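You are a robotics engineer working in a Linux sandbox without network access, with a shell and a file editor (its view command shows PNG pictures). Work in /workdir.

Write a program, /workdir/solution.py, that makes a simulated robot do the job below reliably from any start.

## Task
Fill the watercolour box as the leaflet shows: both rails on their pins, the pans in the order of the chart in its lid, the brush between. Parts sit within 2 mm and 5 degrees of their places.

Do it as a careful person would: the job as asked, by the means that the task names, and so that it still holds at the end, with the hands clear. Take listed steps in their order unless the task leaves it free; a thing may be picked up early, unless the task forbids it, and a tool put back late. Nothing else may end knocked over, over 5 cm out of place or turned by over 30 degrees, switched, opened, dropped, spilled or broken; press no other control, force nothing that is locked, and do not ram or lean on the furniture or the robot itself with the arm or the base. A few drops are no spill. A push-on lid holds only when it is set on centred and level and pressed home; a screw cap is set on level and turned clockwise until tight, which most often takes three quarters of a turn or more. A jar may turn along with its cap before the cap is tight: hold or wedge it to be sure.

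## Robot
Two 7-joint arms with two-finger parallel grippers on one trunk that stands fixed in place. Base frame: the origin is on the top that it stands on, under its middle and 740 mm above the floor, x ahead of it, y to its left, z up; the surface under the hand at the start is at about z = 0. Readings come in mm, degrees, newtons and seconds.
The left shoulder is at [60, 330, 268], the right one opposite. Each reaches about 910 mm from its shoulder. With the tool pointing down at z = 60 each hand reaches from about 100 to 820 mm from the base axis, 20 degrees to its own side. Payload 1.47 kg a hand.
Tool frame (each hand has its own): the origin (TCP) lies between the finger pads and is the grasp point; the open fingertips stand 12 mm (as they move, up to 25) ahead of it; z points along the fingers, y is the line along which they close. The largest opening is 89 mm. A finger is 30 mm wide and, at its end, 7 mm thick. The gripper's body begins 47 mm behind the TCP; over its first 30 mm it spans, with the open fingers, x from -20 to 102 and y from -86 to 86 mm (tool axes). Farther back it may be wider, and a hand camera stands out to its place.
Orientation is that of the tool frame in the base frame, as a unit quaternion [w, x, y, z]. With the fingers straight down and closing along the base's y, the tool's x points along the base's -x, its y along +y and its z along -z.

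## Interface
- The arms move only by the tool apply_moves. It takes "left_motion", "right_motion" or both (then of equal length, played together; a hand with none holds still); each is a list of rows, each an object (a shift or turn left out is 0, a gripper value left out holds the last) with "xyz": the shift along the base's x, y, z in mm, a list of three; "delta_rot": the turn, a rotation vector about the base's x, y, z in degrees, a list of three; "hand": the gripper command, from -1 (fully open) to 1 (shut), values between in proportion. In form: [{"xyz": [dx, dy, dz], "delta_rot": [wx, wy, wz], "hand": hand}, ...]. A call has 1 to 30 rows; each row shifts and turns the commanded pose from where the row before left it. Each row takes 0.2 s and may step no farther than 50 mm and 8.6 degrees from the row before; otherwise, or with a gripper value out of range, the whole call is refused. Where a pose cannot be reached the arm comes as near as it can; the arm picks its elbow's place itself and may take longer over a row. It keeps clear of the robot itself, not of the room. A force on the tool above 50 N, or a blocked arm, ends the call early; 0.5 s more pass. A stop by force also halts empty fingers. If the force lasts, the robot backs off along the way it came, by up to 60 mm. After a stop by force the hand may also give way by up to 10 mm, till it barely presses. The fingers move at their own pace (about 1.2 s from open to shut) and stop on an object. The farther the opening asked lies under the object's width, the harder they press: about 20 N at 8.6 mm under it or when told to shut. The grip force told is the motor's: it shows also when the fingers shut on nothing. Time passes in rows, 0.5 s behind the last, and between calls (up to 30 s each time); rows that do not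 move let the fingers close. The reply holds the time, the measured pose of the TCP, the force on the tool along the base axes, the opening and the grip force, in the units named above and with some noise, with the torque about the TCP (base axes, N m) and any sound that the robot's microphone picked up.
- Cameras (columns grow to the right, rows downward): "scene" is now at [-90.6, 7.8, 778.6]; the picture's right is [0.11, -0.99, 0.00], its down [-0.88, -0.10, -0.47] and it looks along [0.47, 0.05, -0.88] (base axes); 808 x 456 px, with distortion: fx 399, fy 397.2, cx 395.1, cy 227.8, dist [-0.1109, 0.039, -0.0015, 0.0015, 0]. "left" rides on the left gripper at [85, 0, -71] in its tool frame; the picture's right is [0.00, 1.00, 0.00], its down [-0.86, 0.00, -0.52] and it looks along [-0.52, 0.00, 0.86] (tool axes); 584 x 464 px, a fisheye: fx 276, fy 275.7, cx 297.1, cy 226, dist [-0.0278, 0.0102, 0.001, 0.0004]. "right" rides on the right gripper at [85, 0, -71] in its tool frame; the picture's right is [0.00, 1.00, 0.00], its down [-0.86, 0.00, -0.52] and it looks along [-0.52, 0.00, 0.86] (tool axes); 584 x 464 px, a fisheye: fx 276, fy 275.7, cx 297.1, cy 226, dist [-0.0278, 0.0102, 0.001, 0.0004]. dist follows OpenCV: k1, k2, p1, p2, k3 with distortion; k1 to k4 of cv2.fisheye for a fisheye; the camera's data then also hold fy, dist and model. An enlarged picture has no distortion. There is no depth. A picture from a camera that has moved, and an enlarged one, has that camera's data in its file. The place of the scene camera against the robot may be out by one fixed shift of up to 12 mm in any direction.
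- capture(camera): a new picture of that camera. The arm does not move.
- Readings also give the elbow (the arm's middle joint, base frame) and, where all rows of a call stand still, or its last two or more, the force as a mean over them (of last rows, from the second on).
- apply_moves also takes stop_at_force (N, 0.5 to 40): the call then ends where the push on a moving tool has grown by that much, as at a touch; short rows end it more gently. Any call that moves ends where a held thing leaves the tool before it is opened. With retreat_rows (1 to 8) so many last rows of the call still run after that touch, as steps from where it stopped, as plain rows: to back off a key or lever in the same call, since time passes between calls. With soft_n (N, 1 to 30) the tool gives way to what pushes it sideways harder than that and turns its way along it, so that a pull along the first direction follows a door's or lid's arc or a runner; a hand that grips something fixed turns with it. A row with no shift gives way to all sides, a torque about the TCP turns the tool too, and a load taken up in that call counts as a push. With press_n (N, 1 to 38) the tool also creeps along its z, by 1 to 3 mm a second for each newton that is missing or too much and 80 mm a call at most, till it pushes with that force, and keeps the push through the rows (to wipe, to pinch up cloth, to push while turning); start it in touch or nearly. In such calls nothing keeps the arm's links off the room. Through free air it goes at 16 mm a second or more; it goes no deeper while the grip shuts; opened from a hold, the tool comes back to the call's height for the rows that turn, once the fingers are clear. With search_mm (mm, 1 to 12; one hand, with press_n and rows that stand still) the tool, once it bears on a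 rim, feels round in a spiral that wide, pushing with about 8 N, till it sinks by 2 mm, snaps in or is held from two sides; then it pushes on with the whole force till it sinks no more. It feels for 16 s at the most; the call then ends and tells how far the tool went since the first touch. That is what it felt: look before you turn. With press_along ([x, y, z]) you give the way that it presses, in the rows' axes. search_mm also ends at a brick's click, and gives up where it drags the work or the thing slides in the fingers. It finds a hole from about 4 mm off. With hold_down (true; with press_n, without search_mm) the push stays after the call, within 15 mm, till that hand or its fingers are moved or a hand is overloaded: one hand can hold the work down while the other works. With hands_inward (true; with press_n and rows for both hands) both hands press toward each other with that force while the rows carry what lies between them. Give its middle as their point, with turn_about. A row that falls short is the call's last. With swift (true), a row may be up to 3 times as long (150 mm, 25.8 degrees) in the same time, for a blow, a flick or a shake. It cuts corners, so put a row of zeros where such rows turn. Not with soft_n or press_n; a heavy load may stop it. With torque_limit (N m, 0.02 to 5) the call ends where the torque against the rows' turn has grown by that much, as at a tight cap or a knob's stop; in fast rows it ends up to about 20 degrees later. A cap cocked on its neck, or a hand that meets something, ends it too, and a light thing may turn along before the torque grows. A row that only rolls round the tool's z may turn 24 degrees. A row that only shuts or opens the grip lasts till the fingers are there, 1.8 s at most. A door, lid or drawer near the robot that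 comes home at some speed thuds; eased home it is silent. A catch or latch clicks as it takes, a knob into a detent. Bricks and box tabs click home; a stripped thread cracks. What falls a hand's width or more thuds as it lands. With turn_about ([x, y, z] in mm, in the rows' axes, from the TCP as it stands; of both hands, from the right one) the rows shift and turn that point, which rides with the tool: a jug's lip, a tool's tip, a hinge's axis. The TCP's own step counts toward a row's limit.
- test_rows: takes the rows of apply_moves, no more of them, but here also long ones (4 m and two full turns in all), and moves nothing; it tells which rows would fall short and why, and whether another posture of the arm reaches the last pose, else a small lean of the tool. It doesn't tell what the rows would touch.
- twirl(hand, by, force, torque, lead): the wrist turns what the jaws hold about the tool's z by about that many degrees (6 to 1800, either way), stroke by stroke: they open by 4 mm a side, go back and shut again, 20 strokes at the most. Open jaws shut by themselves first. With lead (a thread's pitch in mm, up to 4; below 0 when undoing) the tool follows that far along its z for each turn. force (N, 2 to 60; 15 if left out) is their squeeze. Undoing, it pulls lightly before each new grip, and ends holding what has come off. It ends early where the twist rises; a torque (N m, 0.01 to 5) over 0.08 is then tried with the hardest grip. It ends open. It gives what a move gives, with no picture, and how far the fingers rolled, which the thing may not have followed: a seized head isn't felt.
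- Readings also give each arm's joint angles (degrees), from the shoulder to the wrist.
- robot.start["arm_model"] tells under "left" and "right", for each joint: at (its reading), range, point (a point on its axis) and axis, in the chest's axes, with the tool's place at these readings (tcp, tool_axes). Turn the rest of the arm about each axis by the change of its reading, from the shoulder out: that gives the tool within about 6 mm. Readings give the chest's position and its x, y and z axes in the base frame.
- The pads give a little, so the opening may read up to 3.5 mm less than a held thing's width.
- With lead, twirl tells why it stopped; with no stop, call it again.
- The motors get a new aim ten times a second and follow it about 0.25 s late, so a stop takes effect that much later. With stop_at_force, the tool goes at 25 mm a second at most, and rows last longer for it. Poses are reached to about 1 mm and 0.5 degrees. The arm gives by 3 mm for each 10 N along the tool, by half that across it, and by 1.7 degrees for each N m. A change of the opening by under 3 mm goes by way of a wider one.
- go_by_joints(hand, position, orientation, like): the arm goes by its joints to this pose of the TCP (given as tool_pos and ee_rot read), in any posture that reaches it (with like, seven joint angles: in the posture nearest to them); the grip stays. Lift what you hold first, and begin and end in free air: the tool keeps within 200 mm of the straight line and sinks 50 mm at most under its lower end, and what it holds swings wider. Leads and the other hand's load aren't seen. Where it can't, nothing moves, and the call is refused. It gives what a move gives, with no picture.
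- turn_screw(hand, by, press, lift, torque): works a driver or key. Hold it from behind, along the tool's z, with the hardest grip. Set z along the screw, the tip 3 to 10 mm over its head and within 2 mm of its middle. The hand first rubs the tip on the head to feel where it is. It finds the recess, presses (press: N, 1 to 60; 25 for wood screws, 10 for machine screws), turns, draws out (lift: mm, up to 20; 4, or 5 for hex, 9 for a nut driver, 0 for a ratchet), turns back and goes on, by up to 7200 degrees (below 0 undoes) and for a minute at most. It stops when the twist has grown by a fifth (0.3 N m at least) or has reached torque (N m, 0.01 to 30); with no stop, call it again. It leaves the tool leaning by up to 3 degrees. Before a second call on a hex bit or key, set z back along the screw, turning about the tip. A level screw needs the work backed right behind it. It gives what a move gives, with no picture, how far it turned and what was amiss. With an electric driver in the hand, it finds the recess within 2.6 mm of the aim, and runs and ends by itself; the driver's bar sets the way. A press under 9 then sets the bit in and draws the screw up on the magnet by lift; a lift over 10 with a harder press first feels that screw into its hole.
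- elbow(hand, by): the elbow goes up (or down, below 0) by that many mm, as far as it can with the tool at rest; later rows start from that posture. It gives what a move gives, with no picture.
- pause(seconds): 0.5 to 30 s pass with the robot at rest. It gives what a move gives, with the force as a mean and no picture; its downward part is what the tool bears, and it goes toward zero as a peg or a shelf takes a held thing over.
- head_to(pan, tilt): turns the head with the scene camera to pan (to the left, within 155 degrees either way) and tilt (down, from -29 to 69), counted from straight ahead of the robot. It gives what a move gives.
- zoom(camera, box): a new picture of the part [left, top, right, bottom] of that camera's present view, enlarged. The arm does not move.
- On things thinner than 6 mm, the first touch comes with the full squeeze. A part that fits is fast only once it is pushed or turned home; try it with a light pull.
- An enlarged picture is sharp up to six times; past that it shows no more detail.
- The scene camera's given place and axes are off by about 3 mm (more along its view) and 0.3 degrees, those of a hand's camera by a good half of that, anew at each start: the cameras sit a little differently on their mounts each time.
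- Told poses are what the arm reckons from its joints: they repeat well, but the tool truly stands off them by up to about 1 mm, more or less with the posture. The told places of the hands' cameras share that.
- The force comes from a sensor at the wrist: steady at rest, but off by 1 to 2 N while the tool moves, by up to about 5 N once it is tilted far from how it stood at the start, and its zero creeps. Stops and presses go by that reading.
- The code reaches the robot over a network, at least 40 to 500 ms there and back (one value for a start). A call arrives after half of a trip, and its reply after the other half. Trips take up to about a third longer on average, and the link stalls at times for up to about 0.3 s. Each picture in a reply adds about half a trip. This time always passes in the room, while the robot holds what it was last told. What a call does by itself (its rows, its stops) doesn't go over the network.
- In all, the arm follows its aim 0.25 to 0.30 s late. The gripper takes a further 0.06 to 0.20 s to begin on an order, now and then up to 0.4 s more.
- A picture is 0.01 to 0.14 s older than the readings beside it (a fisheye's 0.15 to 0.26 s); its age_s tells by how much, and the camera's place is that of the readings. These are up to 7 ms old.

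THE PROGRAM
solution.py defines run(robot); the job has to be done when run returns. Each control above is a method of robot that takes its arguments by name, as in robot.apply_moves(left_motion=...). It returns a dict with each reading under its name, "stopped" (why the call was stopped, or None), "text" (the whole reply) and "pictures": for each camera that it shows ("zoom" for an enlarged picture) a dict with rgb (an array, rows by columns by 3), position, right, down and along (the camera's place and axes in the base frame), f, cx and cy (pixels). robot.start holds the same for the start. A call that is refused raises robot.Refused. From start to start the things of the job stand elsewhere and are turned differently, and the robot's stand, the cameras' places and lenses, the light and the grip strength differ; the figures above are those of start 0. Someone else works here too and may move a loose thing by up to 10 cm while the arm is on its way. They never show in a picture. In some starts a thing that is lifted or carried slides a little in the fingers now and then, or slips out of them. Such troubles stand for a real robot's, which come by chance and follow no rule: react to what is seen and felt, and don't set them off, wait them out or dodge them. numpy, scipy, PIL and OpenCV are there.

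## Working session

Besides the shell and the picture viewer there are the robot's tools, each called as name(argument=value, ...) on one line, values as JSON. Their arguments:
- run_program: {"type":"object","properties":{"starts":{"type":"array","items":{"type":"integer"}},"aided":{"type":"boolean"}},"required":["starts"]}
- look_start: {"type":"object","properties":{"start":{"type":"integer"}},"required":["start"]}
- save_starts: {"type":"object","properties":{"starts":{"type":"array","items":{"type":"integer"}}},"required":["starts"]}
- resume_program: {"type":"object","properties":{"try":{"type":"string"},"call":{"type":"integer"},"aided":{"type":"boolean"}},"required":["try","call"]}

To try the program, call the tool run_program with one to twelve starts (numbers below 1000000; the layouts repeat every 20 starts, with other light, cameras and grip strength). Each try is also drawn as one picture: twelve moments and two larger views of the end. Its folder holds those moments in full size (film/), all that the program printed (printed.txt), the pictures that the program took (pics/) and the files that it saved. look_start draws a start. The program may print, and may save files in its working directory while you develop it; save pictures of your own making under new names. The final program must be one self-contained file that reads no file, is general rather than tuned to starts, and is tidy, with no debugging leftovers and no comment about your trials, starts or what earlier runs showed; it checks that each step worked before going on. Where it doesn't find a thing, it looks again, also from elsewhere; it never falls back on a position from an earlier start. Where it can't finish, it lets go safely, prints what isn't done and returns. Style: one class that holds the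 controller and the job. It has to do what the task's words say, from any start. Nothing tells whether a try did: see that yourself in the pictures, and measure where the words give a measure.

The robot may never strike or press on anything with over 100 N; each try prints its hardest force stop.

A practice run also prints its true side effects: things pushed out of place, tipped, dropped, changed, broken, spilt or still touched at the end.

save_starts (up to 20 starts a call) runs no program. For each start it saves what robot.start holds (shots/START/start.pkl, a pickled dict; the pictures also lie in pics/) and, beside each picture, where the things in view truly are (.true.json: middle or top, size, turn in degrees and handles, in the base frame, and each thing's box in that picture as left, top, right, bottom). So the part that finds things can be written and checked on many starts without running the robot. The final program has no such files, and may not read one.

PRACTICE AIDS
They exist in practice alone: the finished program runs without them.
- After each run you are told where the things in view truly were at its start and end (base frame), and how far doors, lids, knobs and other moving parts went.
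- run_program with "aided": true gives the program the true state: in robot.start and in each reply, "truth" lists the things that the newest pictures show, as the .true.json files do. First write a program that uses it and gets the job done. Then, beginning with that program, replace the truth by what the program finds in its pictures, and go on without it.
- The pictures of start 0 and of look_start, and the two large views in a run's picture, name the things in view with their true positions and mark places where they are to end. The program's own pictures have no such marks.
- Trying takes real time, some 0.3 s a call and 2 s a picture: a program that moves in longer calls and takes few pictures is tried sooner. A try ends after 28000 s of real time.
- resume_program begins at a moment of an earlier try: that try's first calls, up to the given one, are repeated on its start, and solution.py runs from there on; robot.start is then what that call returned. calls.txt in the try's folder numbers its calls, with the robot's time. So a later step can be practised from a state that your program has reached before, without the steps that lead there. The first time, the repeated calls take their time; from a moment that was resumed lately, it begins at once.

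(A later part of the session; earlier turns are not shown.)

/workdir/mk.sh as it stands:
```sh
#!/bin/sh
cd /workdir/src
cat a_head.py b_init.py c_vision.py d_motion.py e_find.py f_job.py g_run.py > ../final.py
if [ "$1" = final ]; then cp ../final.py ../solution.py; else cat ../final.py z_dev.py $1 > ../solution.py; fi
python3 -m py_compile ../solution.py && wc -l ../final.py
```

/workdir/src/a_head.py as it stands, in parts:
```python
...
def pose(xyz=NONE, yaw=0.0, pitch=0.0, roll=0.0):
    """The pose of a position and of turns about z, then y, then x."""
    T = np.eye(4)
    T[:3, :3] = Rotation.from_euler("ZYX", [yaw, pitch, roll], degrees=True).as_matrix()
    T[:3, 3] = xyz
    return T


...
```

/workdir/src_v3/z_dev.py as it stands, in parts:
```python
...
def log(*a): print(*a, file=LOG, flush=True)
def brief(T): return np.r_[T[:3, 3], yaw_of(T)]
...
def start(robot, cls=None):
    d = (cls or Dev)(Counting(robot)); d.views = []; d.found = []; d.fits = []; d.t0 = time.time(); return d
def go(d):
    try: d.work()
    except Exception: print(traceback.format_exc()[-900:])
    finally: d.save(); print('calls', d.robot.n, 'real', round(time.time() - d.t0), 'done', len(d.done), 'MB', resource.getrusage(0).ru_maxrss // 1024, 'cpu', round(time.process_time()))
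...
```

run_program(starts=[81,82,83,84,85,86,87,90,91,93])

```text
start 81: the program ran to its end; ended at 1015 s after 626 calls; force stops 0; side effects: none; picture: runs/036_start81/film.png
truly, at the start (base frame, mm): watercolour box middle [274.0, 62.0, 10.0], turned -89.0 degrees; pan rail middle [432.0, 276.0, 4.0], turned -91.0 degrees; pan rail middle [438.0, -147.0, 4.0], turned -80.0 degrees; yellow paint pan middle [309.0, 276.0, 7.0], turned -82.0 degrees; orange paint pan middle [368.0, -96.0, 7.0], turned -95.0 degrees; red paint pan middle [298.0, -182.0, 7.0], turned -76.0 degrees; pink paint pan middle [142.0, 122.0, 7.0], turned -152.0 degrees; purple paint pan middle [370.0, 268.0, 7.0], turned -99.0 degrees; blue paint pan middle [152.0, -11.0, 7.0], turned -57.0 degrees; teal paint pan middle [142.0, -71.0, 7.0], turned -127.0 degrees; green paint pan middle [361.0, 217.0, 7.0], turned -84.0 degrees; beige paint pan middle [184.0, 225.0, 7.0], turned -82.0 degrees; brown paint pan middle [294.0, -110.0, 7.0], turned -90.0 degrees; grey paint pan middle [120.0, 216.0, 7.0], turned -121.0 degrees; black paint pan middle [236.0, -211.0, 7.0], turned -28.0 degrees; travel brush middle [499.0, 229.0, 17.0], turned -81.0 degrees
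truly, at the end (base frame, mm): watercolour box middle [273.0, 62.0, 10.0], turned -89.0 degrees; pan rail middle [243.0, 61.0, 8.0], turned -89.0 degrees; pan rail middle [304.0, 63.0, 8.0], turned -89.0 degrees; yellow paint pan middle [304.0, 121.0, 14.0], turned -89.0 degrees; orange paint pan middle [303.0, 97.0, 14.0], turned -89.0 degrees; red paint pan middle [304.0, 75.0, 14.0], turned -89.0 degrees; pink paint pan middle [305.0, 51.0, 14.0], turned -89.0 degrees; purple paint pan middle [305.0, 27.0, 14.0], turned -89.0 degrees; blue paint pan middle [305.0, 4.0, 14.0], turned -89.0 degrees; teal paint pan middle [243.0, 119.0, 14.0], turned -89.0 degrees; green paint pan middle [243.0, 96.0, 14.0], turned -89.0 degrees; beige paint pan middle [242.0, 73.0, 14.0], turned -89.0 degrees; brown paint pan middle [243.0, 49.0, 14.0], turned -89.0 degrees; grey paint pan middle [243.0, 25.0, 14.0], turned -89.0 degrees; black paint pan middle [244.0, 2.0, 14.0], turned -89.0 degrees; travel brush middle [273.0, 62.0, 17.0], turned -89.0 degrees
Trouble: a thing is no longer where it was seen
The box is filled.
calls 626 real 1110 done 15 MB 238 cpu 168

start 82: the program ran to its end; ended at 881 s after 592 calls; force stops 0; side effects: none; picture: runs/036_start82/film.png
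truly, at the start (base frame, mm): watercolour box middle [267.0, 33.0, 10.0], turned -87.0 degrees; pan rail middle [431.0, 265.0, 4.0], turned -88.0 degrees; pan rail middle [476.0, -165.0, 4.0], turned -91.0 degrees; yellow paint pan middle [318.0, 285.0, 7.0], turned -77.0 degrees; orange paint pan middle [401.0, -116.0, 7.0], turned -109.0 degrees; red paint pan middle [180.0, -178.0, 7.0], turned -94.0 degrees; pink paint pan middle [233.0, 193.0, 7.0], turned -73.0 degrees; purple paint pan middle [371.0, 303.0, 7.0], turned -160.0 degrees; blue paint pan middle [224.0, -116.0, 7.0], turned -90.0 degrees; teal paint pan middle [121.0, -73.0, 7.0], turned -75.0 degrees; green paint pan middle [288.0, 160.0, 7.0], turned -83.0 degrees; beige paint pan middle [311.0, 240.0, 7.0], turned -104.0 degrees; brown paint pan middle [304.0, -127.0, 7.0], turned -101.0 degrees; grey paint pan middle [147.0, 272.0, 7.0], turned -66.0 degrees; black paint pan middle [280.0, -221.0, 7.0], turned -81.0 degrees; travel brush middle [490.0, 280.0, 17.0], turned -95.0 degrees
truly, at the end (base frame, mm): watercolour box middle [268.0, 33.0, 10.0], turned -87.0 degrees; pan rail middle [298.0, 35.0, 8.0], turned -87.0 degrees; pan rail middle [237.0, 31.0, 8.0], turned -87.0 degrees; yellow paint pan middle [295.0, 93.0, 14.0], turned -87.0 degrees; orange paint pan middle [296.0, 69.0, 14.0], turned -87.0 degrees; red paint pan middle [298.0, 46.0, 14.0], turned -87.0 degrees; pink paint pan middle [299.0, 23.0, 14.0], turned -87.0 degrees; purple paint pan middle [300.0, -1.0, 14.0], turned 93.0 degrees; blue paint pan middle [301.0, -24.0, 14.0], turned -87.0 degrees; teal paint pan middle [234.0, 90.0, 14.0], turned -87.0 degrees; green paint pan middle [235.0, 66.0, 14.0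], turned 93.0 degrees; beige paint pan middle [236.0, 43.0, 14.0], turned -87.0 degrees; brown paint pan middle [237.0, 20.0, 14.0], turned -87.0 degrees; grey paint pan middle [239.0, -4.0, 14.0], turned -87.0 degrees; black paint pan middle [240.0, -27.0, 14.0], turned -87.0 degrees; travel brush middle [268.0, 33.0, 17.0], turned -87.0 degrees
The box is filled.
calls 592 real 1043 done 15 MB 226 cpu 145

start 83: the program ran to its end; ended at 900 s after 597 calls; force stops 0; side effects: none; picture: runs/036_start83/film.png
truly, at the start (base frame, mm): watercolour box middle [276.0, 44.0, 10.0], turned -83.0 degrees; pan rail middle [435.0, 263.0, 4.0], turned -90.0 degrees; pan rail middle [454.0, -144.0, 4.0], turned -108.0 degrees; yellow paint pan middle [321.0, 270.0, 7.0], turned -96.0 degrees; orange paint pan middle [364.0, -97.0, 7.0], turned -92.0 degrees; red paint pan middle [366.0, -205.0, 7.0], turned -85.0 degrees; pink paint pan middle [142.0, 146.0, 7.0], turned -57.0 degrees; purple paint pan middle [301.0, 316.0, 7.0], turned 158.0 degrees; blue paint pan middle [195.0, -113.0, 7.0], turned -95.0 degrees; teal paint pan middle [176.0, -157.0, 7.0], turned 22.0 degrees; green paint pan middle [357.0, 202.0, 7.0], turned -121.0 degrees; beige paint pan middle [276.0, 196.0, 7.0], turned -86.0 degrees; brown paint pan middle [279.0, -129.0, 7.0], turned -83.0 degrees; grey paint pan middle [163.0, 229.0, 7.0], turned -117.0 degrees; black paint pan middle [371.0, -138.0, 7.0], turned -69.0 degrees; travel brush middle [499.0, 248.0, 17.0], turned -85.0 degrees
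truly, at the end (base frame, mm): watercolour box middle [277.0, 43.0, 10.0], turned -83.0 degrees; pan rail middle [247.0, 39.0, 8.0], turned -83.0 degrees; pan rail middle [307.0, 46.0, 8.0], turned -83.0 degrees; yellow paint pan middle [299.0, 105.0, 14.0], turned -84.0 degrees; orange paint pan middle [303.0, 81.0, 14.0], turned 97.0 degrees; red paint pan middle [305.0, 58.0, 14.0], turned -83.0 degrees; pink paint pan middle [308.0, 35.0, 14.0], turned -83.0 degrees; purple paint pan middle [311.0, 11.0, 14.0], turned 97.0 degrees; blue paint pan middle [314.0, -11.0, 14.0], turned -83.0 degrees; teal paint pan middle [240.0, 97.0, 14.0], turned -83.0 degrees; green paint pan middle [242.0, 74.0, 14.0], turned -83.0 degrees; beige paint pan middle [245.0, 51.0, 14.0], turned -83.0 degrees; brown paint pan middle [248.0, 28.0, 14.0], turned -83.0 degrees; grey paint pan middle [251.0, 4.0, 14.0], turned -83.0 degrees; black paint pan middle [254.0, -19.0, 14.0], turned -83.0 degrees; travel brush middle [277.0, 44.0, 17.0], turned -83.0 degrees
The box is filled.
calls 597 real 1012 done 15 MB 231 cpu 144

start 84: the program ran to its end; ended at 1094 s after 558 calls; force stops 0; side effects: none; picture: runs/036_start84/film.png
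truly, at the start (base frame, mm): watercolour box middle [243.0, 40.0, 10.0], turned -68.0 degrees; pan rail middle [435.0, 263.0, 4.0], turned -90.0 degrees; pan rail middle [453.0, -100.0, 4.0], turned -105.0 degrees; yellow paint pan middle [283.0, 284.0, 7.0], turned -99.0 degrees; orange paint pan middle [365.0, -112.0, 7.0], turned -103.0 degrees; red paint pan middle [276.0, -153.0, 7.0], turned -77.0 degrees; pink paint pan middle [238.0, 228.0, 7.0], turned -103.0 degrees; purple paint pan middle [316.0, 328.0, 7.0], turned -101.0 degrees; blue paint pan middle [171.0, -122.0, 7.0], turned -79.0 degrees; teal paint pan middle [204.0, -180.0, 7.0], turned -27.0 degrees; green paint pan middle [347.0, 265.0, 7.0], turned -104.0 degrees; beige paint pan middle [299.0, 221.0, 7.0], turned -83.0 degrees; brown paint pan middle [245.0, -110.0, 7.0], turned -105.0 degrees; grey paint pan middle [229.0, 186.0, 7.0], turned -96.0 degrees; black paint pan middle [350.0, -197.0, 7.0], turned -118.0 degrees; travel brush middle [489.0, 280.0, 17.0], turned -90.0 degrees
truly, at the end (base frame, mm): watercolour box middle [242.0, 40.0, 10.0], turned -68.0 degrees; pan rail middle [214.0, 28.0, 8.0], turned -68.0 degrees; pan rail middle [270.0, 51.0, 8.0], turned -68.0 degrees; yellow paint pan middle [248.0, 105.0, 14.0], turned -67.0 degrees; orange paint pan middle [257.0, 83.0, 14.0], turned -68.0 degrees; red paint pan middle [266.0, 62.0, 14.0], turned -68.0 degrees; pink paint pan middle [275.0, 40.0, 14.0], turned -67.0 degrees; purple paint pan middle [284.0, 19.0, 14.0], turned -68.0 degrees; blue paint pan middle [293.0, -3.0, 14.0], turned -68.0 degrees; teal paint pan middle [192.0, 82.0, 14.0], turned -68.0 degrees; green paint pan middle [202.0, 61.0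, 14.0], turned 112.0 degrees; beige paint pan middle [210.0, 39.0, 14.0], turned -68.0 degrees; brown paint pan middle [219.0, 17.0, 14.0], turned -68.0 degrees; grey paint pan middle [228.0, -5.0, 14.0], turned 112.0 degrees; black paint pan middle [236.0, -26.0, 14.0], turned -68.0 degrees; travel brush middle [242.0, 41.0, 17.0], turned -67.0 degrees
The box is filled.
calls 558 real 1164 done 15 MB 229 cpu 136

start 85: the program ran to its end; ended at 1262 s after 694 calls; force stops 0; side effects: none; picture: runs/036_start85/film.png
truly, at the start (base frame, mm): watercolour box middle [247.0, 24.0, 10.0], turned -88.0 degrees; pan rail middle [439.0, 259.0, 4.0], turned -87.0 degrees; pan rail middle [444.0, -174.0, 4.0], turned -88.0 degrees; yellow paint pan middle [281.0, 317.0, 7.0], turned -86.0 degrees; orange paint pan middle [371.0, -98.0, 7.0], turned -93.0 degrees; red paint pan middle [280.0, -139.0, 7.0], turned -92.0 degrees; pink paint pan middle [160.0, 177.0, 7.0], turned -125.0 degrees; purple paint pan middle [326.0, 262.0, 7.0], turned -61.0 degrees; blue paint pan middle [142.0, 15.0, 7.0], turned -86.0 degrees; teal paint pan middle [191.0, -112.0, 7.0], turned -78.0 degrees; green paint pan middle [360.0, 196.0, 7.0], turned -137.0 degrees; beige paint pan middle [254.0, 220.0, 7.0], turned -118.0 degrees; brown paint pan middle [296.0, -100.0, 7.0], turned -93.0 degrees; grey paint pan middle [99.0, 218.0, 7.0], turned -124.0 degrees; black paint pan middle [378.0, -139.0, 7.0], turned -79.0 degrees; travel brush middle [497.0, 244.0, 17.0], turned -83.0 degrees
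truly, at the end (base frame, mm): watercolour box middle [247.0, 24.0, 10.0], turned -88.0 degrees; pan rail middle [217.0, 23.0, 8.0], turned -88.0 degrees; pan rail middle [277.0, 24.0, 8.0], turned -89.0 degrees; yellow paint pan middle [276.0, 83.0, 14.0], turned -89.0 degrees; orange paint pan middle [276.0, 59.0, 14.0], turned -89.0 degrees; red paint pan middle [277.0, 36.0, 14.0], turned -89.0 degrees; pink paint pan middle [277.0, 12.0, 14.0], turned -89.0 degrees; purple paint pan middle [278.0, -11.0, 14.0], turned -89.0 degrees; blue paint pan middle [279.0, -35.0, 14.0], turned -89.0 degrees; teal paint pan middle [215.0, 81.0, 14.0], turned -89.0 degrees; green paint pan middle [216.0, 57.0, 14.0], turned -89.0 degrees; beige paint pan middle [216.0, 34.0, 14.0], turned -88.0 degrees; brown paint pan middle [217.0, 11.0, 14.0], turned -89.0 degrees; grey paint pan middle [218.0, -13.0, 14.0], turned -89.0 degrees; black paint pan middle [219.0, -36.0, 14.0], turned -89.0 degrees; travel brush middle [247.0, 24.0, 17.0], turned -88.0 degrees
Trouble: the part is not in the fingers
The box is filled.
calls 694 real 1339 done 15 MB 237 cpu 184

start 86: the program ran to its end; ended at 1143 s after 636 calls; force stops 0; side effects: none; picture: runs/036_start86/film.png
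truly, at the start (base frame, mm): watercolour box middle [288.0, 54.0, 10.0], turned -95.0 degrees; pan rail middle [420.0, 280.0, 4.0], turned -94.0 degrees; pan rail middle [442.0, -173.0, 4.0], turned -83.0 degrees; yellow paint pan middle [164.0, 200.0, 7.0], turned 140.0 degrees; orange paint pan middle [379.0, -98.0, 7.0], turned 152.0 degrees; red paint pan middle [177.0, -158.0, 7.0], turned -92.0 degrees; pink paint pan middle [145.0, 90.0, 7.0], turned -34.0 degrees; purple paint pan middle [298.0, 267.0, 7.0], turned -57.0 degrees; blue paint pan middle [209.0, -82.0, 7.0], turned -31.0 degrees; teal paint pan middle [298.0, -149.0, 7.0], turned -105.0 degrees; green paint pan middle [355.0, 240.0, 7.0], turned -97.0 degrees; beige paint pan middle [233.0, 222.0, 7.0], turned -88.0 degrees; brown paint pan middle [322.0, -87.0, 7.0], turned -108.0 degrees; grey paint pan middle [175.0, 275.0, 7.0], turned -130.0 degrees; black paint pan middle [279.0, -209.0, 7.0], turned -125.0 degrees; travel brush middle [496.0, 230.0, 17.0], turned -92.0 degrees
truly, at the end (base frame, mm): watercolour box middle [288.0, 54.0, 10.0], turned -95.0 degrees; pan rail middle [258.0, 57.0, 8.0], turned -95.0 degrees; pan rail middle [318.0, 51.0, 8.0], turned -95.0 degrees; yellow paint pan middle [323.0, 110.0, 14.0], turned -95.0 degrees; orange paint pan middle [321.0, 87.0, 14.0], turned 85.0 degrees; red paint pan middle [320.0, 63.0, 14.0], turned 85.0 degrees; pink paint pan middle [317.0, 40.0, 14.0], turned -95.0 degrees; purple paint pan middle [315.0, 16.0, 14.0], turned 85.0 degrees; blue paint pan middle [313.0, -7.0, 14.0], turned -96.0 degrees; teal paint pan middle [263.0, 115.0, 14.0], turned -95.0 degrees; green paint pan middle [261.0, 91.0, 14.0],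 turned -95.0 degrees; beige paint pan middle [258.0, 69.0, 14.0], turned -95.0 degrees; brown paint pan middle [256.0, 45.0, 14.0], turned -95.0 degrees; grey paint pan middle [255.0, 21.0, 14.0], turned -95.0 degrees; black paint pan middle [253.0, -1.0, 14.0], turned -95.0 degrees; travel brush middle [288.0, 54.0, 17.0], turned -95.0 degrees
The box is filled.
calls 636 real 1187 done 15 MB 232 cpu 151

start 87: the program ran to its end; ended at 941 s after 625 calls; force stops 0; side effects: none; picture: runs/036_start87/film.png
truly, at the start (base frame, mm): watercolour box middle [275.0, 69.0, 10.0], turned -96.0 degrees; pan rail middle [435.0, 263.0, 4.0], turned -90.0 degrees; pan rail middle [473.0, -165.0, 4.0], turned -100.0 degrees; yellow paint pan middle [276.0, 278.0, 7.0], turned -77.0 degrees; orange paint pan middle [388.0, -135.0, 7.0], turned -100.0 degrees; red paint pan middle [286.0, -208.0, 7.0], turned -85.0 degrees; pink paint pan middle [202.0, 234.0, 7.0], turned 87.0 degrees; purple paint pan middle [339.0, 321.0, 7.0], turned -105.0 degrees; blue paint pan middle [146.0, 9.0, 7.0], turned -69.0 degrees; teal paint pan middle [269.0, -142.0, 7.0], turned -94.0 degrees; green paint pan middle [365.0, 240.0, 7.0], turned -97.0 degrees; beige paint pan middle [285.0, 230.0, 7.0], turned -128.0 degrees; brown paint pan middle [271.0, -77.0, 7.0], turned -97.0 degrees; grey paint pan middle [126.0, 268.0, 7.0], turned -55.0 degrees; black paint pan middle [397.0, -196.0, 7.0], turned 124.0 degrees; travel brush middle [490.0, 288.0, 17.0], turned -89.0 degrees
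truly, at the end (base frame, mm): watercolour box middle [275.0, 69.0, 10.0], turned -96.0 degrees; pan rail middle [305.0, 66.0, 8.0], turned -96.0 degrees; pan rail middle [244.0, 72.0, 8.0], turned -96.0 degrees; yellow paint pan middle [312.0, 123.0, 14.0], turned -96.0 degrees; orange paint pan middle [309.0, 100.0, 14.0], turned -96.0 degrees; red paint pan middle [306.0, 77.0, 14.0], turned -96.0 degrees; pink paint pan middle [304.0, 54.0, 14.0], turned 84.0 degrees; purple paint pan middle [301.0, 30.0, 14.0], turned -96.0 degrees; blue paint pan middle [299.0, 7.0, 14.0], turned -96.0 degrees; teal paint pan middle [250.0, 130.0, 14.0], turned -96.0 degrees; green paint pan middle [248.0, 107.0, 14.0], turned -96.0 degrees; beige paint pan middle [246.0, 84.0, 14.0], turned -96.0 degrees; brown paint pan middle [243.0, 60.0, 14.0], turned -96.0 degrees; grey paint pan middle [241.0, 37.0, 14.0], turned -96.0 degrees; black paint pan middle [238.0, 13.0, 14.0], turned 84.0 degrees; travel brush middle [275.0, 69.0, 17.0], turned -96.0 degrees
Trouble: the part is not in the fingers
The box is filled.
calls 625 real 1064 done 15 MB 229 cpu 169

start 90: the program ran to its end; ended at 930 s after 629 calls; force stops 0; side effects: none; picture: runs/036_start90/film.png
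truly, at the start (base frame, mm): watercolour box middle [303.0, 70.0, 10.0], turned -89.0 degrees; pan rail middle [435.0, 263.0, 4.0], turned -90.0 degrees; pan rail middle [422.0, -131.0, 4.0], turned -88.0 degrees; yellow paint pan middle [185.0, 164.0, 7.0], turned -56.0 degrees; orange paint pan middle [347.0, -95.0, 7.0], turned -100.0 degrees; red paint pan middle [291.0, -160.0, 7.0], turned -117.0 degrees; pink paint pan middle [174.0, 209.0, 7.0], turned -95.0 degrees; purple paint pan middle [288.0, 275.0, 7.0], turned 12.0 degrees; blue paint pan middle [168.0, -114.0, 7.0], turned -102.0 degrees; teal paint pan middle [227.0, -121.0, 7.0], turned -77.0 degrees; green paint pan middle [371.0, 245.0, 7.0], turned -67.0 degrees; beige paint pan middle [278.0, 209.0, 7.0], turned 105.0 degrees; brown paint pan middle [152.0, -17.0, 7.0], turned 33.0 degrees; grey paint pan middle [162.0, 278.0, 7.0], turned -86.0 degrees; black paint pan middle [364.0, -210.0, 7.0], turned -11.0 degrees; travel brush middle [489.0, 298.0, 17.0], turned -90.0 degrees
truly, at the end (base frame, mm): watercolour box middle [303.0, 70.0, 10.0], turned -89.0 degrees; pan rail middle [273.0, 69.0, 8.0], turned -89.0 degrees; pan rail middle [334.0, 70.0, 8.0], turned -89.0 degrees; yellow paint pan middle [332.0, 129.0, 14.0], turned 91.0 degrees; orange paint pan middle [333.0, 105.0, 14.0], turned -89.0 degrees; red paint pan middle [333.0, 82.0, 14.0], turned -89.0 degrees; pink paint pan middle [334.0, 59.0, 14.0], turned -89.0 degrees; purple paint pan middle [334.0, 35.0, 14.0], turned -89.0 degrees; blue paint pan middle [334.0, 12.0, 14.0], turned -89.0 degrees; teal paint pan middle [272.0, 128.0, 14.0], turned -89.0 degrees; green paint pan middle [272.0, 103.0, 14.0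], turned -89.0 degrees; beige paint pan middle [273.0, 80.0, 14.0], turned 92.0 degrees; brown paint pan middle [274.0, 57.0, 14.0], turned 92.0 degrees; grey paint pan middle [274.0, 33.0, 14.0], turned -89.0 degrees; black paint pan middle [275.0, 10.0, 14.0], turned 91.0 degrees; travel brush middle [304.0, 69.0, 17.0], turned -89.0 degrees
The box is filled.
calls 629 real 1054 done 15 MB 231 cpu 153

start 91: the program ran to its end; ended at 881 s after 593 calls; force stops 0; side effects: none; picture: runs/036_start91/film.png
truly, at the start (base frame, mm): watercolour box middle [237.0, 53.0, 10.0], turned -96.0 degrees; pan rail middle [435.0, 263.0, 4.0], turned -90.0 degrees; pan rail middle [491.0, -90.0, 4.0], turned -91.0 degrees; yellow paint pan middle [299.0, 292.0, 7.0], turned -84.0 degrees; orange paint pan middle [414.0, -99.0, 7.0], turned -72.0 degrees; red paint pan middle [301.0, -172.0, 7.0], turned -147.0 degrees; pink paint pan middle [172.0, 186.0, 7.0], turned 87.0 degrees; purple paint pan middle [349.0, 255.0, 7.0], turned -168.0 degrees; blue paint pan middle [156.0, -88.0, 7.0], turned 152.0 degrees; teal paint pan middle [220.0, -170.0, 7.0], turned -112.0 degrees; green paint pan middle [374.0, 188.0, 7.0], turned -80.0 degrees; beige paint pan middle [255.0, 200.0, 7.0], turned -115.0 degrees; brown paint pan middle [318.0, -116.0, 7.0], turned -84.0 degrees; grey paint pan middle [139.0, 253.0, 7.0], turned -80.0 degrees; black paint pan middle [325.0, -221.0, 7.0], turned -96.0 degrees; travel brush middle [493.0, 240.0, 17.0], turned -86.0 degrees
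truly, at the end (base frame, mm): watercolour box middle [237.0, 53.0, 10.0], turned -96.0 degrees; pan rail middle [267.0, 49.0, 8.0], turned -96.0 degrees; pan rail middle [207.0, 56.0, 8.0], turned -96.0 degrees; yellow paint pan middle [273.0, 108.0, 14.0], turned -96.0 degrees; orange paint pan middle [271.0, 84.0, 14.0], turned -96.0 degrees; red paint pan middle [269.0, 61.0, 14.0], turned -96.0 degrees; pink paint pan middle [266.0, 37.0, 14.0], turned 84.0 degrees; purple paint pan middle [264.0, 14.0, 14.0], turned -96.0 degrees; blue paint pan middle [261.0, -9.0, 14.0], turned 84.0 degrees; teal paint pan middle [212.0, 114.0, 14.0], turned -95.0 degrees; green paint pan middle [210.0, 91.0, 14.0], turned -96.0 degrees; beige paint pan middle [207.0, 67.0, 14.0], turned -96.0 degrees; brown paint pan middle [205.0, 44.0, 14.0], turned -95.0 degrees; grey paint pan middle [203.0, 21.0, 14.0], turned -95.0 degrees; black paint pan middle [201.0, -3.0, 14.0], turned -96.0 degrees; travel brush middle [237.0, 53.0, 17.0], turned -96.0 degrees
The box is filled.
calls 593 real 1058 done 15 MB 233 cpu 145

start 93: the program ran to its end; ended at 1136 s after 605 calls; force stops 0; side effects: none; picture: runs/036_start93/film.png
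truly, at the start (base frame, mm): watercolour box middle [263.0, 83.0, 10.0], turned -90.0 degrees; pan rail middle [435.0, 264.0, 4.0], turned -90.0 degrees; pan rail middle [461.0, -135.0, 4.0], turned -88.0 degrees; yellow paint pan middle [342.0, 323.0, 7.0], turned 13.0 degrees; orange paint pan middle [374.0, -106.0, 7.0], turned -84.0 degrees; red paint pan middle [192.0, -57.0, 7.0], turned -62.0 degrees; pink paint pan middle [163.0, 227.0, 7.0], turned -87.0 degrees; purple paint pan middle [271.0, 334.0, 7.0], turned -117.0 degrees; blue paint pan middle [129.0, -71.0, 7.0], turned 9.0 degrees; teal paint pan middle [209.0, -199.0, 7.0], turned 174.0 degrees; green paint pan middle [357.0, 259.0, 7.0], turned -105.0 degrees; beige paint pan middle [255.0, 222.0, 7.0], turned 102.0 degrees; brown paint pan middle [290.0, -79.0, 7.0], turned -87.0 degrees; grey paint pan middle [153.0, 153.0, 7.0], turned -126.0 degrees; black paint pan middle [299.0, -199.0, 7.0], turned -113.0 degrees; travel brush middle [493.0, 259.0, 17.0], turned -101.0 degrees
truly, at the end (base frame, mm): watercolour box middle [263.0, 83.0, 10.0], turned -90.0 degrees; pan rail middle [233.0, 83.0, 8.0], turned -90.0 degrees; pan rail middle [294.0, 82.0, 8.0], turned -90.0 degrees; yellow paint pan middle [294.0, 141.0, 14.0], turned 90.0 degrees; orange paint pan middle [294.0, 117.0, 14.0], turned -90.0 degrees; red paint pan middle [294.0, 94.0, 14.0], turned -90.0 degrees; pink paint pan middle [294.0, 70.0, 14.0], turned -90.0 degrees; purple paint pan middle [294.0, 47.0, 14.0], turned 90.0 degrees; blue paint pan middle [294.0, 23.0, 14.0], turned 90.0 degrees; teal paint pan middle [233.0, 142.0, 14.0], turned 90.0 degrees; green paint pan middle [234.0, 118.0, 14.0],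 turned -90.0 degrees; beige paint pan middle [233.0, 95.0, 14.0], turned 90.0 degrees; brown paint pan middle [233.0, 71.0, 14.0], turned -90.0 degrees; grey paint pan middle [234.0, 47.0, 14.0], turned -90.0 degrees; black paint pan middle [234.0, 24.0, 14.0], turned -90.0 degrees; travel brush middle [263.0, 83.0, 17.0], turned -90.0 degrees
The box is filled.
calls 605 real 1175 done 15 MB 231 cpu 148
```

```bash
cd /workdir; for d in runs/036_*; do echo $d $(grep "match v[0-9]* box" $d/log.txt | sed 's/.*share //' | sort -n | head -1) '|' $(grep -B1 "sits" $d/log.txt | grep share | sed 's/.*share //' | sort -n | head -1) '|' $(grep review $d/log.txt | awk '{print $3}' | sort -n | head -1); grep -E "TROUBLE|examine|STOPPED|SHORT" $d/log.txt | sed 's/array//g; s/  */ /g; s/\[ /[/g' | cut -c1-150; done
cat > src/x_box.py <<'E'


class Stale(Dev):
    def insert(self, hand, step):
        if self.rng.random() < 0.7:
            a, r = self.rng.uniform(0, 2 * np.pi), self.rng.uniform(5, 100)
            self.box = pose((r * np.cos(a), r * np.sin(a), 0)) @ self.box @ pose(yaw=self.rng.uniform(-25, 25)); log('  STALE', round(r), brief(self.box))
        return super().insert(hand, step)
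def run(robot):
    d = start(robot, Stale); d.rng = np.random.default_rng(int(abs(robot.start['left_tool_pos'][0]) * 10)); go(d)
E
./mk.sh x_box.py
```

```text
runs/036_start81 1.00 n 105 | 0.94 n 136 c 57 | 1.00
 TROUBLE 132 a thing is no longer where it was seen
 examine [362. -169.5 16. -0. ] views [25, 26, 27] -> (([365.27, -173.66, 0.22, -105.39]), 0.4) [(0.99, 206), (0.99, 206), (0.99, 206)]
runs/036_start82 0.99 n 102 | 0.90 n 19 c 42 | 1.00
runs/036_start83 0.97 n 103 | 0.90 n 19 c 43 | 1.00
runs/036_start84 0.91 n 105 | 0.95 n 20 c 39 | 1.00
runs/036_start85 1.00 n 105 | 0.90 n 131 c 61 | 1.00
 STOPPED 250 stopped in row 13 (right hand): the held thing left the tool; the commanded pose is now th
 TROUBLE 251 the part is not in the fingers
 SHORT 265 [([121.6, 116.0, 134.1], [41.5, 4.7, 41.0, 129.3, -4.2, 47.2, -34.8])] ['right hand out of reach, approached as far as the arm can: row 2 (
 SHORT 266 [([123.0, 116.2, 133.9], [41.5, 4.8, 40.9, 129.2, -4.2, 47.2, -34.9])] ['right hand out of reach, approached as far as the arm can: row 1 (
 examine [185. 147. 16. -0.] views [41, 42, 43] -> (([187.82, 149.79, 0.23, 173.09]), 0.1) [(0.99, 188), (0.99, 188), (0.99, 188)]
runs/036_start86 0.96 n 120 | 0.88 n 128 c 22 | 1.00
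runs/036_start87 0.97 n 111 | 0.93 n 158 c 45 | 1.00
 STOPPED 538 stopped in row 10 (right hand): the held thing left the tool; the commanded pose is now th
 TROUBLE 539 the part is not in the fingers
 examine [384.5 -112.5 16. -0. ] views [89, 90, 91] -> (([387.58, -114.03, -0.39, 111.88]), 4.3) [(0.86, 193), (0.83, 191), (0.84, 188)]
runs/036_start90 0.99 n 123 | 0.96 n 25 c 41 | 1.00
runs/036_start91 0.99 n 126 | 0.97 n 141 c 34 | 1.00
runs/036_start93 0.97 n 111 | 0.93 n 135 c 69 | 1.00
1181 ../final.py
```

run_program(starts=[64,42,76,91], aided=true)

```text
start 64: the program ran to its end; ended at 972 s after 628 calls; force stops 0; side effects: none; picture: runs/037_start64/film.png
truly, at the start (base frame, mm): watercolour box middle [243.0, 40.0, 10.0], turned -68.0 degrees; pan rail middle [435.0, 263.0, 4.0], turned -90.0 degrees; pan rail middle [453.0, -100.0, 4.0], turned -105.0 degrees; yellow paint pan middle [283.0, 284.0, 7.0], turned -99.0 degrees; orange paint pan middle [365.0, -113.0, 7.0], turned -103.0 degrees; red paint pan middle [276.0, -153.0, 7.0], turned -77.0 degrees; pink paint pan middle [238.0, 228.0, 7.0], turned -103.0 degrees; purple paint pan middle [316.0, 328.0, 7.0], turned -101.0 degrees; blue paint pan middle [171.0, -122.0, 7.0], turned -79.0 degrees; teal paint pan middle [204.0, -180.0, 7.0], turned -27.0 degrees; green paint pan middle [347.0, 265.0, 7.0], turned -104.0 degrees; beige paint pan middle [300.0, 221.0, 7.0], turned -83.0 degrees; brown paint pan middle [245.0, -110.0, 7.0], turned -105.0 degrees; grey paint pan middle [229.0, 186.0, 7.0], turned -96.0 degrees; black paint pan middle [350.0, -197.0, 7.0], turned -118.0 degrees; travel brush middle [489.0, 279.0, 17.0], turned -90.0 degrees
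truly, at the end (base frame, mm): watercolour box middle [243.0, 40.0, 10.0], turned -68.0 degrees; pan rail middle [215.0, 28.0, 8.0], turned -68.0 degrees; pan rail middle [270.0, 51.0, 8.0], turned -68.0 degrees; yellow paint pan middle [248.0, 105.0, 13.0], turned -68.0 degrees; orange paint pan middle [257.0, 83.0, 13.0], turned -68.0 degrees; red paint pan middle [266.0, 61.0, 13.0], turned -68.0 degrees; pink paint pan middle [275.0, 40.0, 13.0], turned -68.0 degrees; purple paint pan middle [283.0, 18.0, 13.0], turned -68.0 degrees; blue paint pan middle [293.0, -4.0, 13.0], turned -68.0 degrees; teal paint pan middle [193.0, 82.0, 14.0], turned -68.0 degrees; green paint pan middle [202.0, 60.0, 14.0], turned 112.0 degrees; beige paint pan middle [211.0, 39.0, 14.0], turned -68.0 degrees; brown paint pan middle [219.0, 17.0, 14.0], turned -68.0 degrees; grey paint pan middle [228.0, -5.0, 14.0], turned 112.0 degrees; black paint pan middle [237.0, -26.0, 14.0], turned -68.0 degrees; travel brush middle [243.0, 40.0, 17.0], turned -68.0 degrees
Trouble: the part is not in the fingers
The box is filled.
calls 628 real 1067 done 15 MB 234 cpu 176

start 42: the program ran to its end; ended at 1178 s after 610 calls; force stops 0; side effects: none; picture: runs/037_start42/film.png
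truly, at the start (base frame, mm): watercolour box middle [267.0, 33.0, 10.0], turned -87.0 degrees; pan rail middle [431.0, 265.0, 4.0], turned -88.0 degrees; pan rail middle [476.0, -165.0, 4.0], turned -91.0 degrees; yellow paint pan middle [318.0, 285.0, 7.0], turned -77.0 degrees; orange paint pan middle [401.0, -116.0, 7.0], turned -109.0 degrees; red paint pan middle [180.0, -178.0, 7.0], turned -94.0 degrees; pink paint pan middle [233.0, 193.0, 7.0], turned -73.0 degrees; purple paint pan middle [371.0, 303.0, 7.0], turned -160.0 degrees; blue paint pan middle [224.0, -116.0, 7.0], turned -90.0 degrees; teal paint pan middle [121.0, -73.0, 7.0], turned -75.0 degrees; green paint pan middle [288.0, 160.0, 7.0], turned -83.0 degrees; beige paint pan middle [311.0, 240.0, 7.0], turned -104.0 degrees; brown paint pan middle [304.0, -127.0, 7.0], turned -101.0 degrees; grey paint pan middle [147.0, 272.0, 7.0], turned -66.0 degrees; black paint pan middle [280.0, -221.0, 7.0], turned -81.0 degrees; travel brush middle [490.0, 280.0, 17.0], turned -95.0 degrees
truly, at the end (base frame, mm): watercolour box middle [268.0, 33.0, 10.0], turned -87.0 degrees; pan rail middle [297.0, 35.0, 8.0], turned -87.0 degrees; pan rail middle [237.0, 32.0, 8.0], turned -87.0 degrees; yellow paint pan middle [294.0, 93.0, 14.0], turned -87.0 degrees; orange paint pan middle [295.0, 70.0, 14.0], turned -87.0 degrees; red paint pan middle [297.0, 46.0, 14.0], turned -87.0 degrees; pink paint pan middle [298.0, 24.0, 14.0], turned -87.0 degrees; purple paint pan middle [299.0, -1.0, 14.0], turned 93.0 degrees; blue paint pan middle [300.0, -24.0, 14.0], turned -87.0 degrees; teal paint pan middle [234.0, 90.0, 14.0], turned -86.0 degrees; green paint pan middle [235.0, 67.0, 14.0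], turned 93.0 degrees; beige paint pan middle [237.0, 43.0, 14.0], turned -87.0 degrees; brown paint pan middle [238.0, 20.0, 14.0], turned -87.0 degrees; grey paint pan middle [239.0, -4.0, 14.0], turned -87.0 degrees; black paint pan middle [240.0, -27.0, 14.0], turned -87.0 degrees; travel brush middle [267.0, 34.0, 17.0], turned -87.0 degrees
The box is filled.
calls 610 real 1199 done 15 MB 235 cpu 154

start 76: the program ran to its end; ended at 1310 s after 759 calls; force stops 0; side effects: none; picture: runs/037_start76/film.png
truly, at the start (base frame, mm): watercolour box middle [313.0, 60.0, 10.0], turned -92.0 degrees; pan rail middle [431.0, 262.0, 4.0], turned -91.0 degrees; pan rail middle [452.0, -146.0, 4.0], turned -65.0 degrees; yellow paint pan middle [261.0, 315.0, 7.0], turned -92.0 degrees; orange paint pan middle [362.0, -100.0, 7.0], turned -96.0 degrees; red paint pan middle [293.0, -184.0, 7.0], turned -102.0 degrees; pink paint pan middle [159.0, 153.0, 7.0], turned -111.0 degrees; purple paint pan middle [313.0, 299.0, 7.0], turned -67.0 degrees; blue paint pan middle [207.0, 28.0, 7.0], turned -123.0 degrees; teal paint pan middle [214.0, -171.0, 7.0], turned -77.0 degrees; green paint pan middle [374.0, 230.0, 7.0], turned 11.0 degrees; beige paint pan middle [293.0, 208.0, 7.0], turned -165.0 degrees; brown paint pan middle [303.0, -100.0, 7.0], turned -70.0 degrees; grey paint pan middle [181.0, 218.0, 7.0], turned -134.0 degrees; black paint pan middle [360.0, -197.0, 7.0], turned -97.0 degrees; travel brush middle [494.0, 227.0, 17.0], turned -100.0 degrees
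truly, at the end (base frame, mm): watercolour box middle [313.0, 60.0, 10.0], turned -92.0 degrees; pan rail middle [343.0, 58.0, 8.0], turned -92.0 degrees; pan rail middle [282.0, 60.0, 8.0], turned -92.0 degrees; yellow paint pan middle [345.0, 116.0, 14.0], turned -92.0 degrees; orange paint pan middle [344.0, 93.0, 14.0], turned -92.0 degrees; red paint pan middle [344.0, 70.0, 14.0], turned -92.0 degrees; pink paint pan middle [343.0, 46.0, 14.0], turned -92.0 degrees; purple paint pan middle [342.0, 23.0, 14.0], turned -92.0 degrees; blue paint pan middle [341.0, 0.0, 14.0], turned -92.0 degrees; teal paint pan middle [284.0, 118.0, 14.0], turned -92.0 degrees; green paint pan middle [284.0, 95.0, 14.0], turned 88.0 degrees; beige paint pan middle [283.0, 71.0, 14.0], turned -92.0 degrees; brown paint pan middle [282.0, 48.0, 14.0], turned -92.0 degrees; grey paint pan middle [281.0, 25.0, 14.0], turned 88.0 degrees; black paint pan middle [280.0, 1.0, 14.0], turned -92.0 degrees; travel brush middle [313.0, 60.0, 17.0], turned -92.0 degrees
Trouble: the part is not in the fingers
Trouble: the part is not in the fingers
Trouble: a thing is no longer where it was seen
Trouble: a thing is no longer where it was seen
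The box is filled.
calls 759 real 1466 done 15 MB 240 cpu 257

start 91: the program ran to its end; ended at 971 s after 649 calls; force stops 0; side effects: none; picture: runs/037_start91/film.png
truly, at the start (base frame, mm): watercolour box middle [237.0, 53.0, 10.0], turned -96.0 degrees; pan rail middle [435.0, 263.0, 4.0], turned -90.0 degrees; pan rail middle [491.0, -90.0, 4.0], turned -91.0 degrees; yellow paint pan middle [299.0, 292.0, 7.0], turned -84.0 degrees; orange paint pan middle [414.0, -99.0, 7.0], turned -72.0 degrees; red paint pan middle [301.0, -172.0, 7.0], turned -147.0 degrees; pink paint pan middle [172.0, 186.0, 7.0], turned 87.0 degrees; purple paint pan middle [349.0, 255.0, 7.0], turned -168.0 degrees; blue paint pan middle [156.0, -88.0, 7.0], turned 152.0 degrees; teal paint pan middle [220.0, -170.0, 7.0], turned -112.0 degrees; green paint pan middle [374.0, 188.0, 7.0], turned -80.0 degrees; beige paint pan middle [255.0, 200.0, 7.0], turned -115.0 degrees; brown paint pan middle [318.0, -116.0, 7.0], turned -84.0 degrees; grey paint pan middle [139.0, 253.0, 7.0], turned -80.0 degrees; black paint pan middle [325.0, -221.0, 7.0], turned -96.0 degrees; travel brush middle [493.0, 240.0, 17.0], turned -86.0 degrees
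truly, at the end (base frame, mm): watercolour box middle [237.0, 53.0, 10.0], turned -96.0 degrees; pan rail middle [267.0, 50.0, 8.0], turned -96.0 degrees; pan rail middle [206.0, 55.0, 8.0], turned -96.0 degrees; yellow paint pan middle [273.0, 108.0, 14.0], turned -96.0 degrees; orange paint pan middle [270.0, 84.0, 14.0], turned -96.0 degrees; red paint pan middle [268.0, 62.0, 14.0], turned -95.0 degrees; pink paint pan middle [266.0, 38.0, 14.0], turned 84.0 degrees; purple paint pan middle [263.0, 15.0, 14.0], turned -96.0 degrees; blue paint pan middle [261.0, -8.0, 14.0], turned 84.0 degrees; teal paint pan middle [212.0, 113.0, 14.0], turned -95.0 degrees; green paint pan middle [210.0, 90.0, 14.0], turned -96.0 degrees; beige paint pan middle [208.0, 67.0, 14.0], turned -96.0 degrees; brown paint pan middle [205.0, 44.0, 14.0], turned -96.0 degrees; grey paint pan middle [203.0, 20.0, 14.0], turned -96.0 degrees; black paint pan middle [201.0, -3.0, 14.0], turned -96.0 degrees; travel brush middle [237.0, 52.0, 17.0], turned -96.0 degrees
Trouble: the part is not in the fingers
The box is filled.
calls 649 real 1083 done 15 MB 235 cpu 181
```

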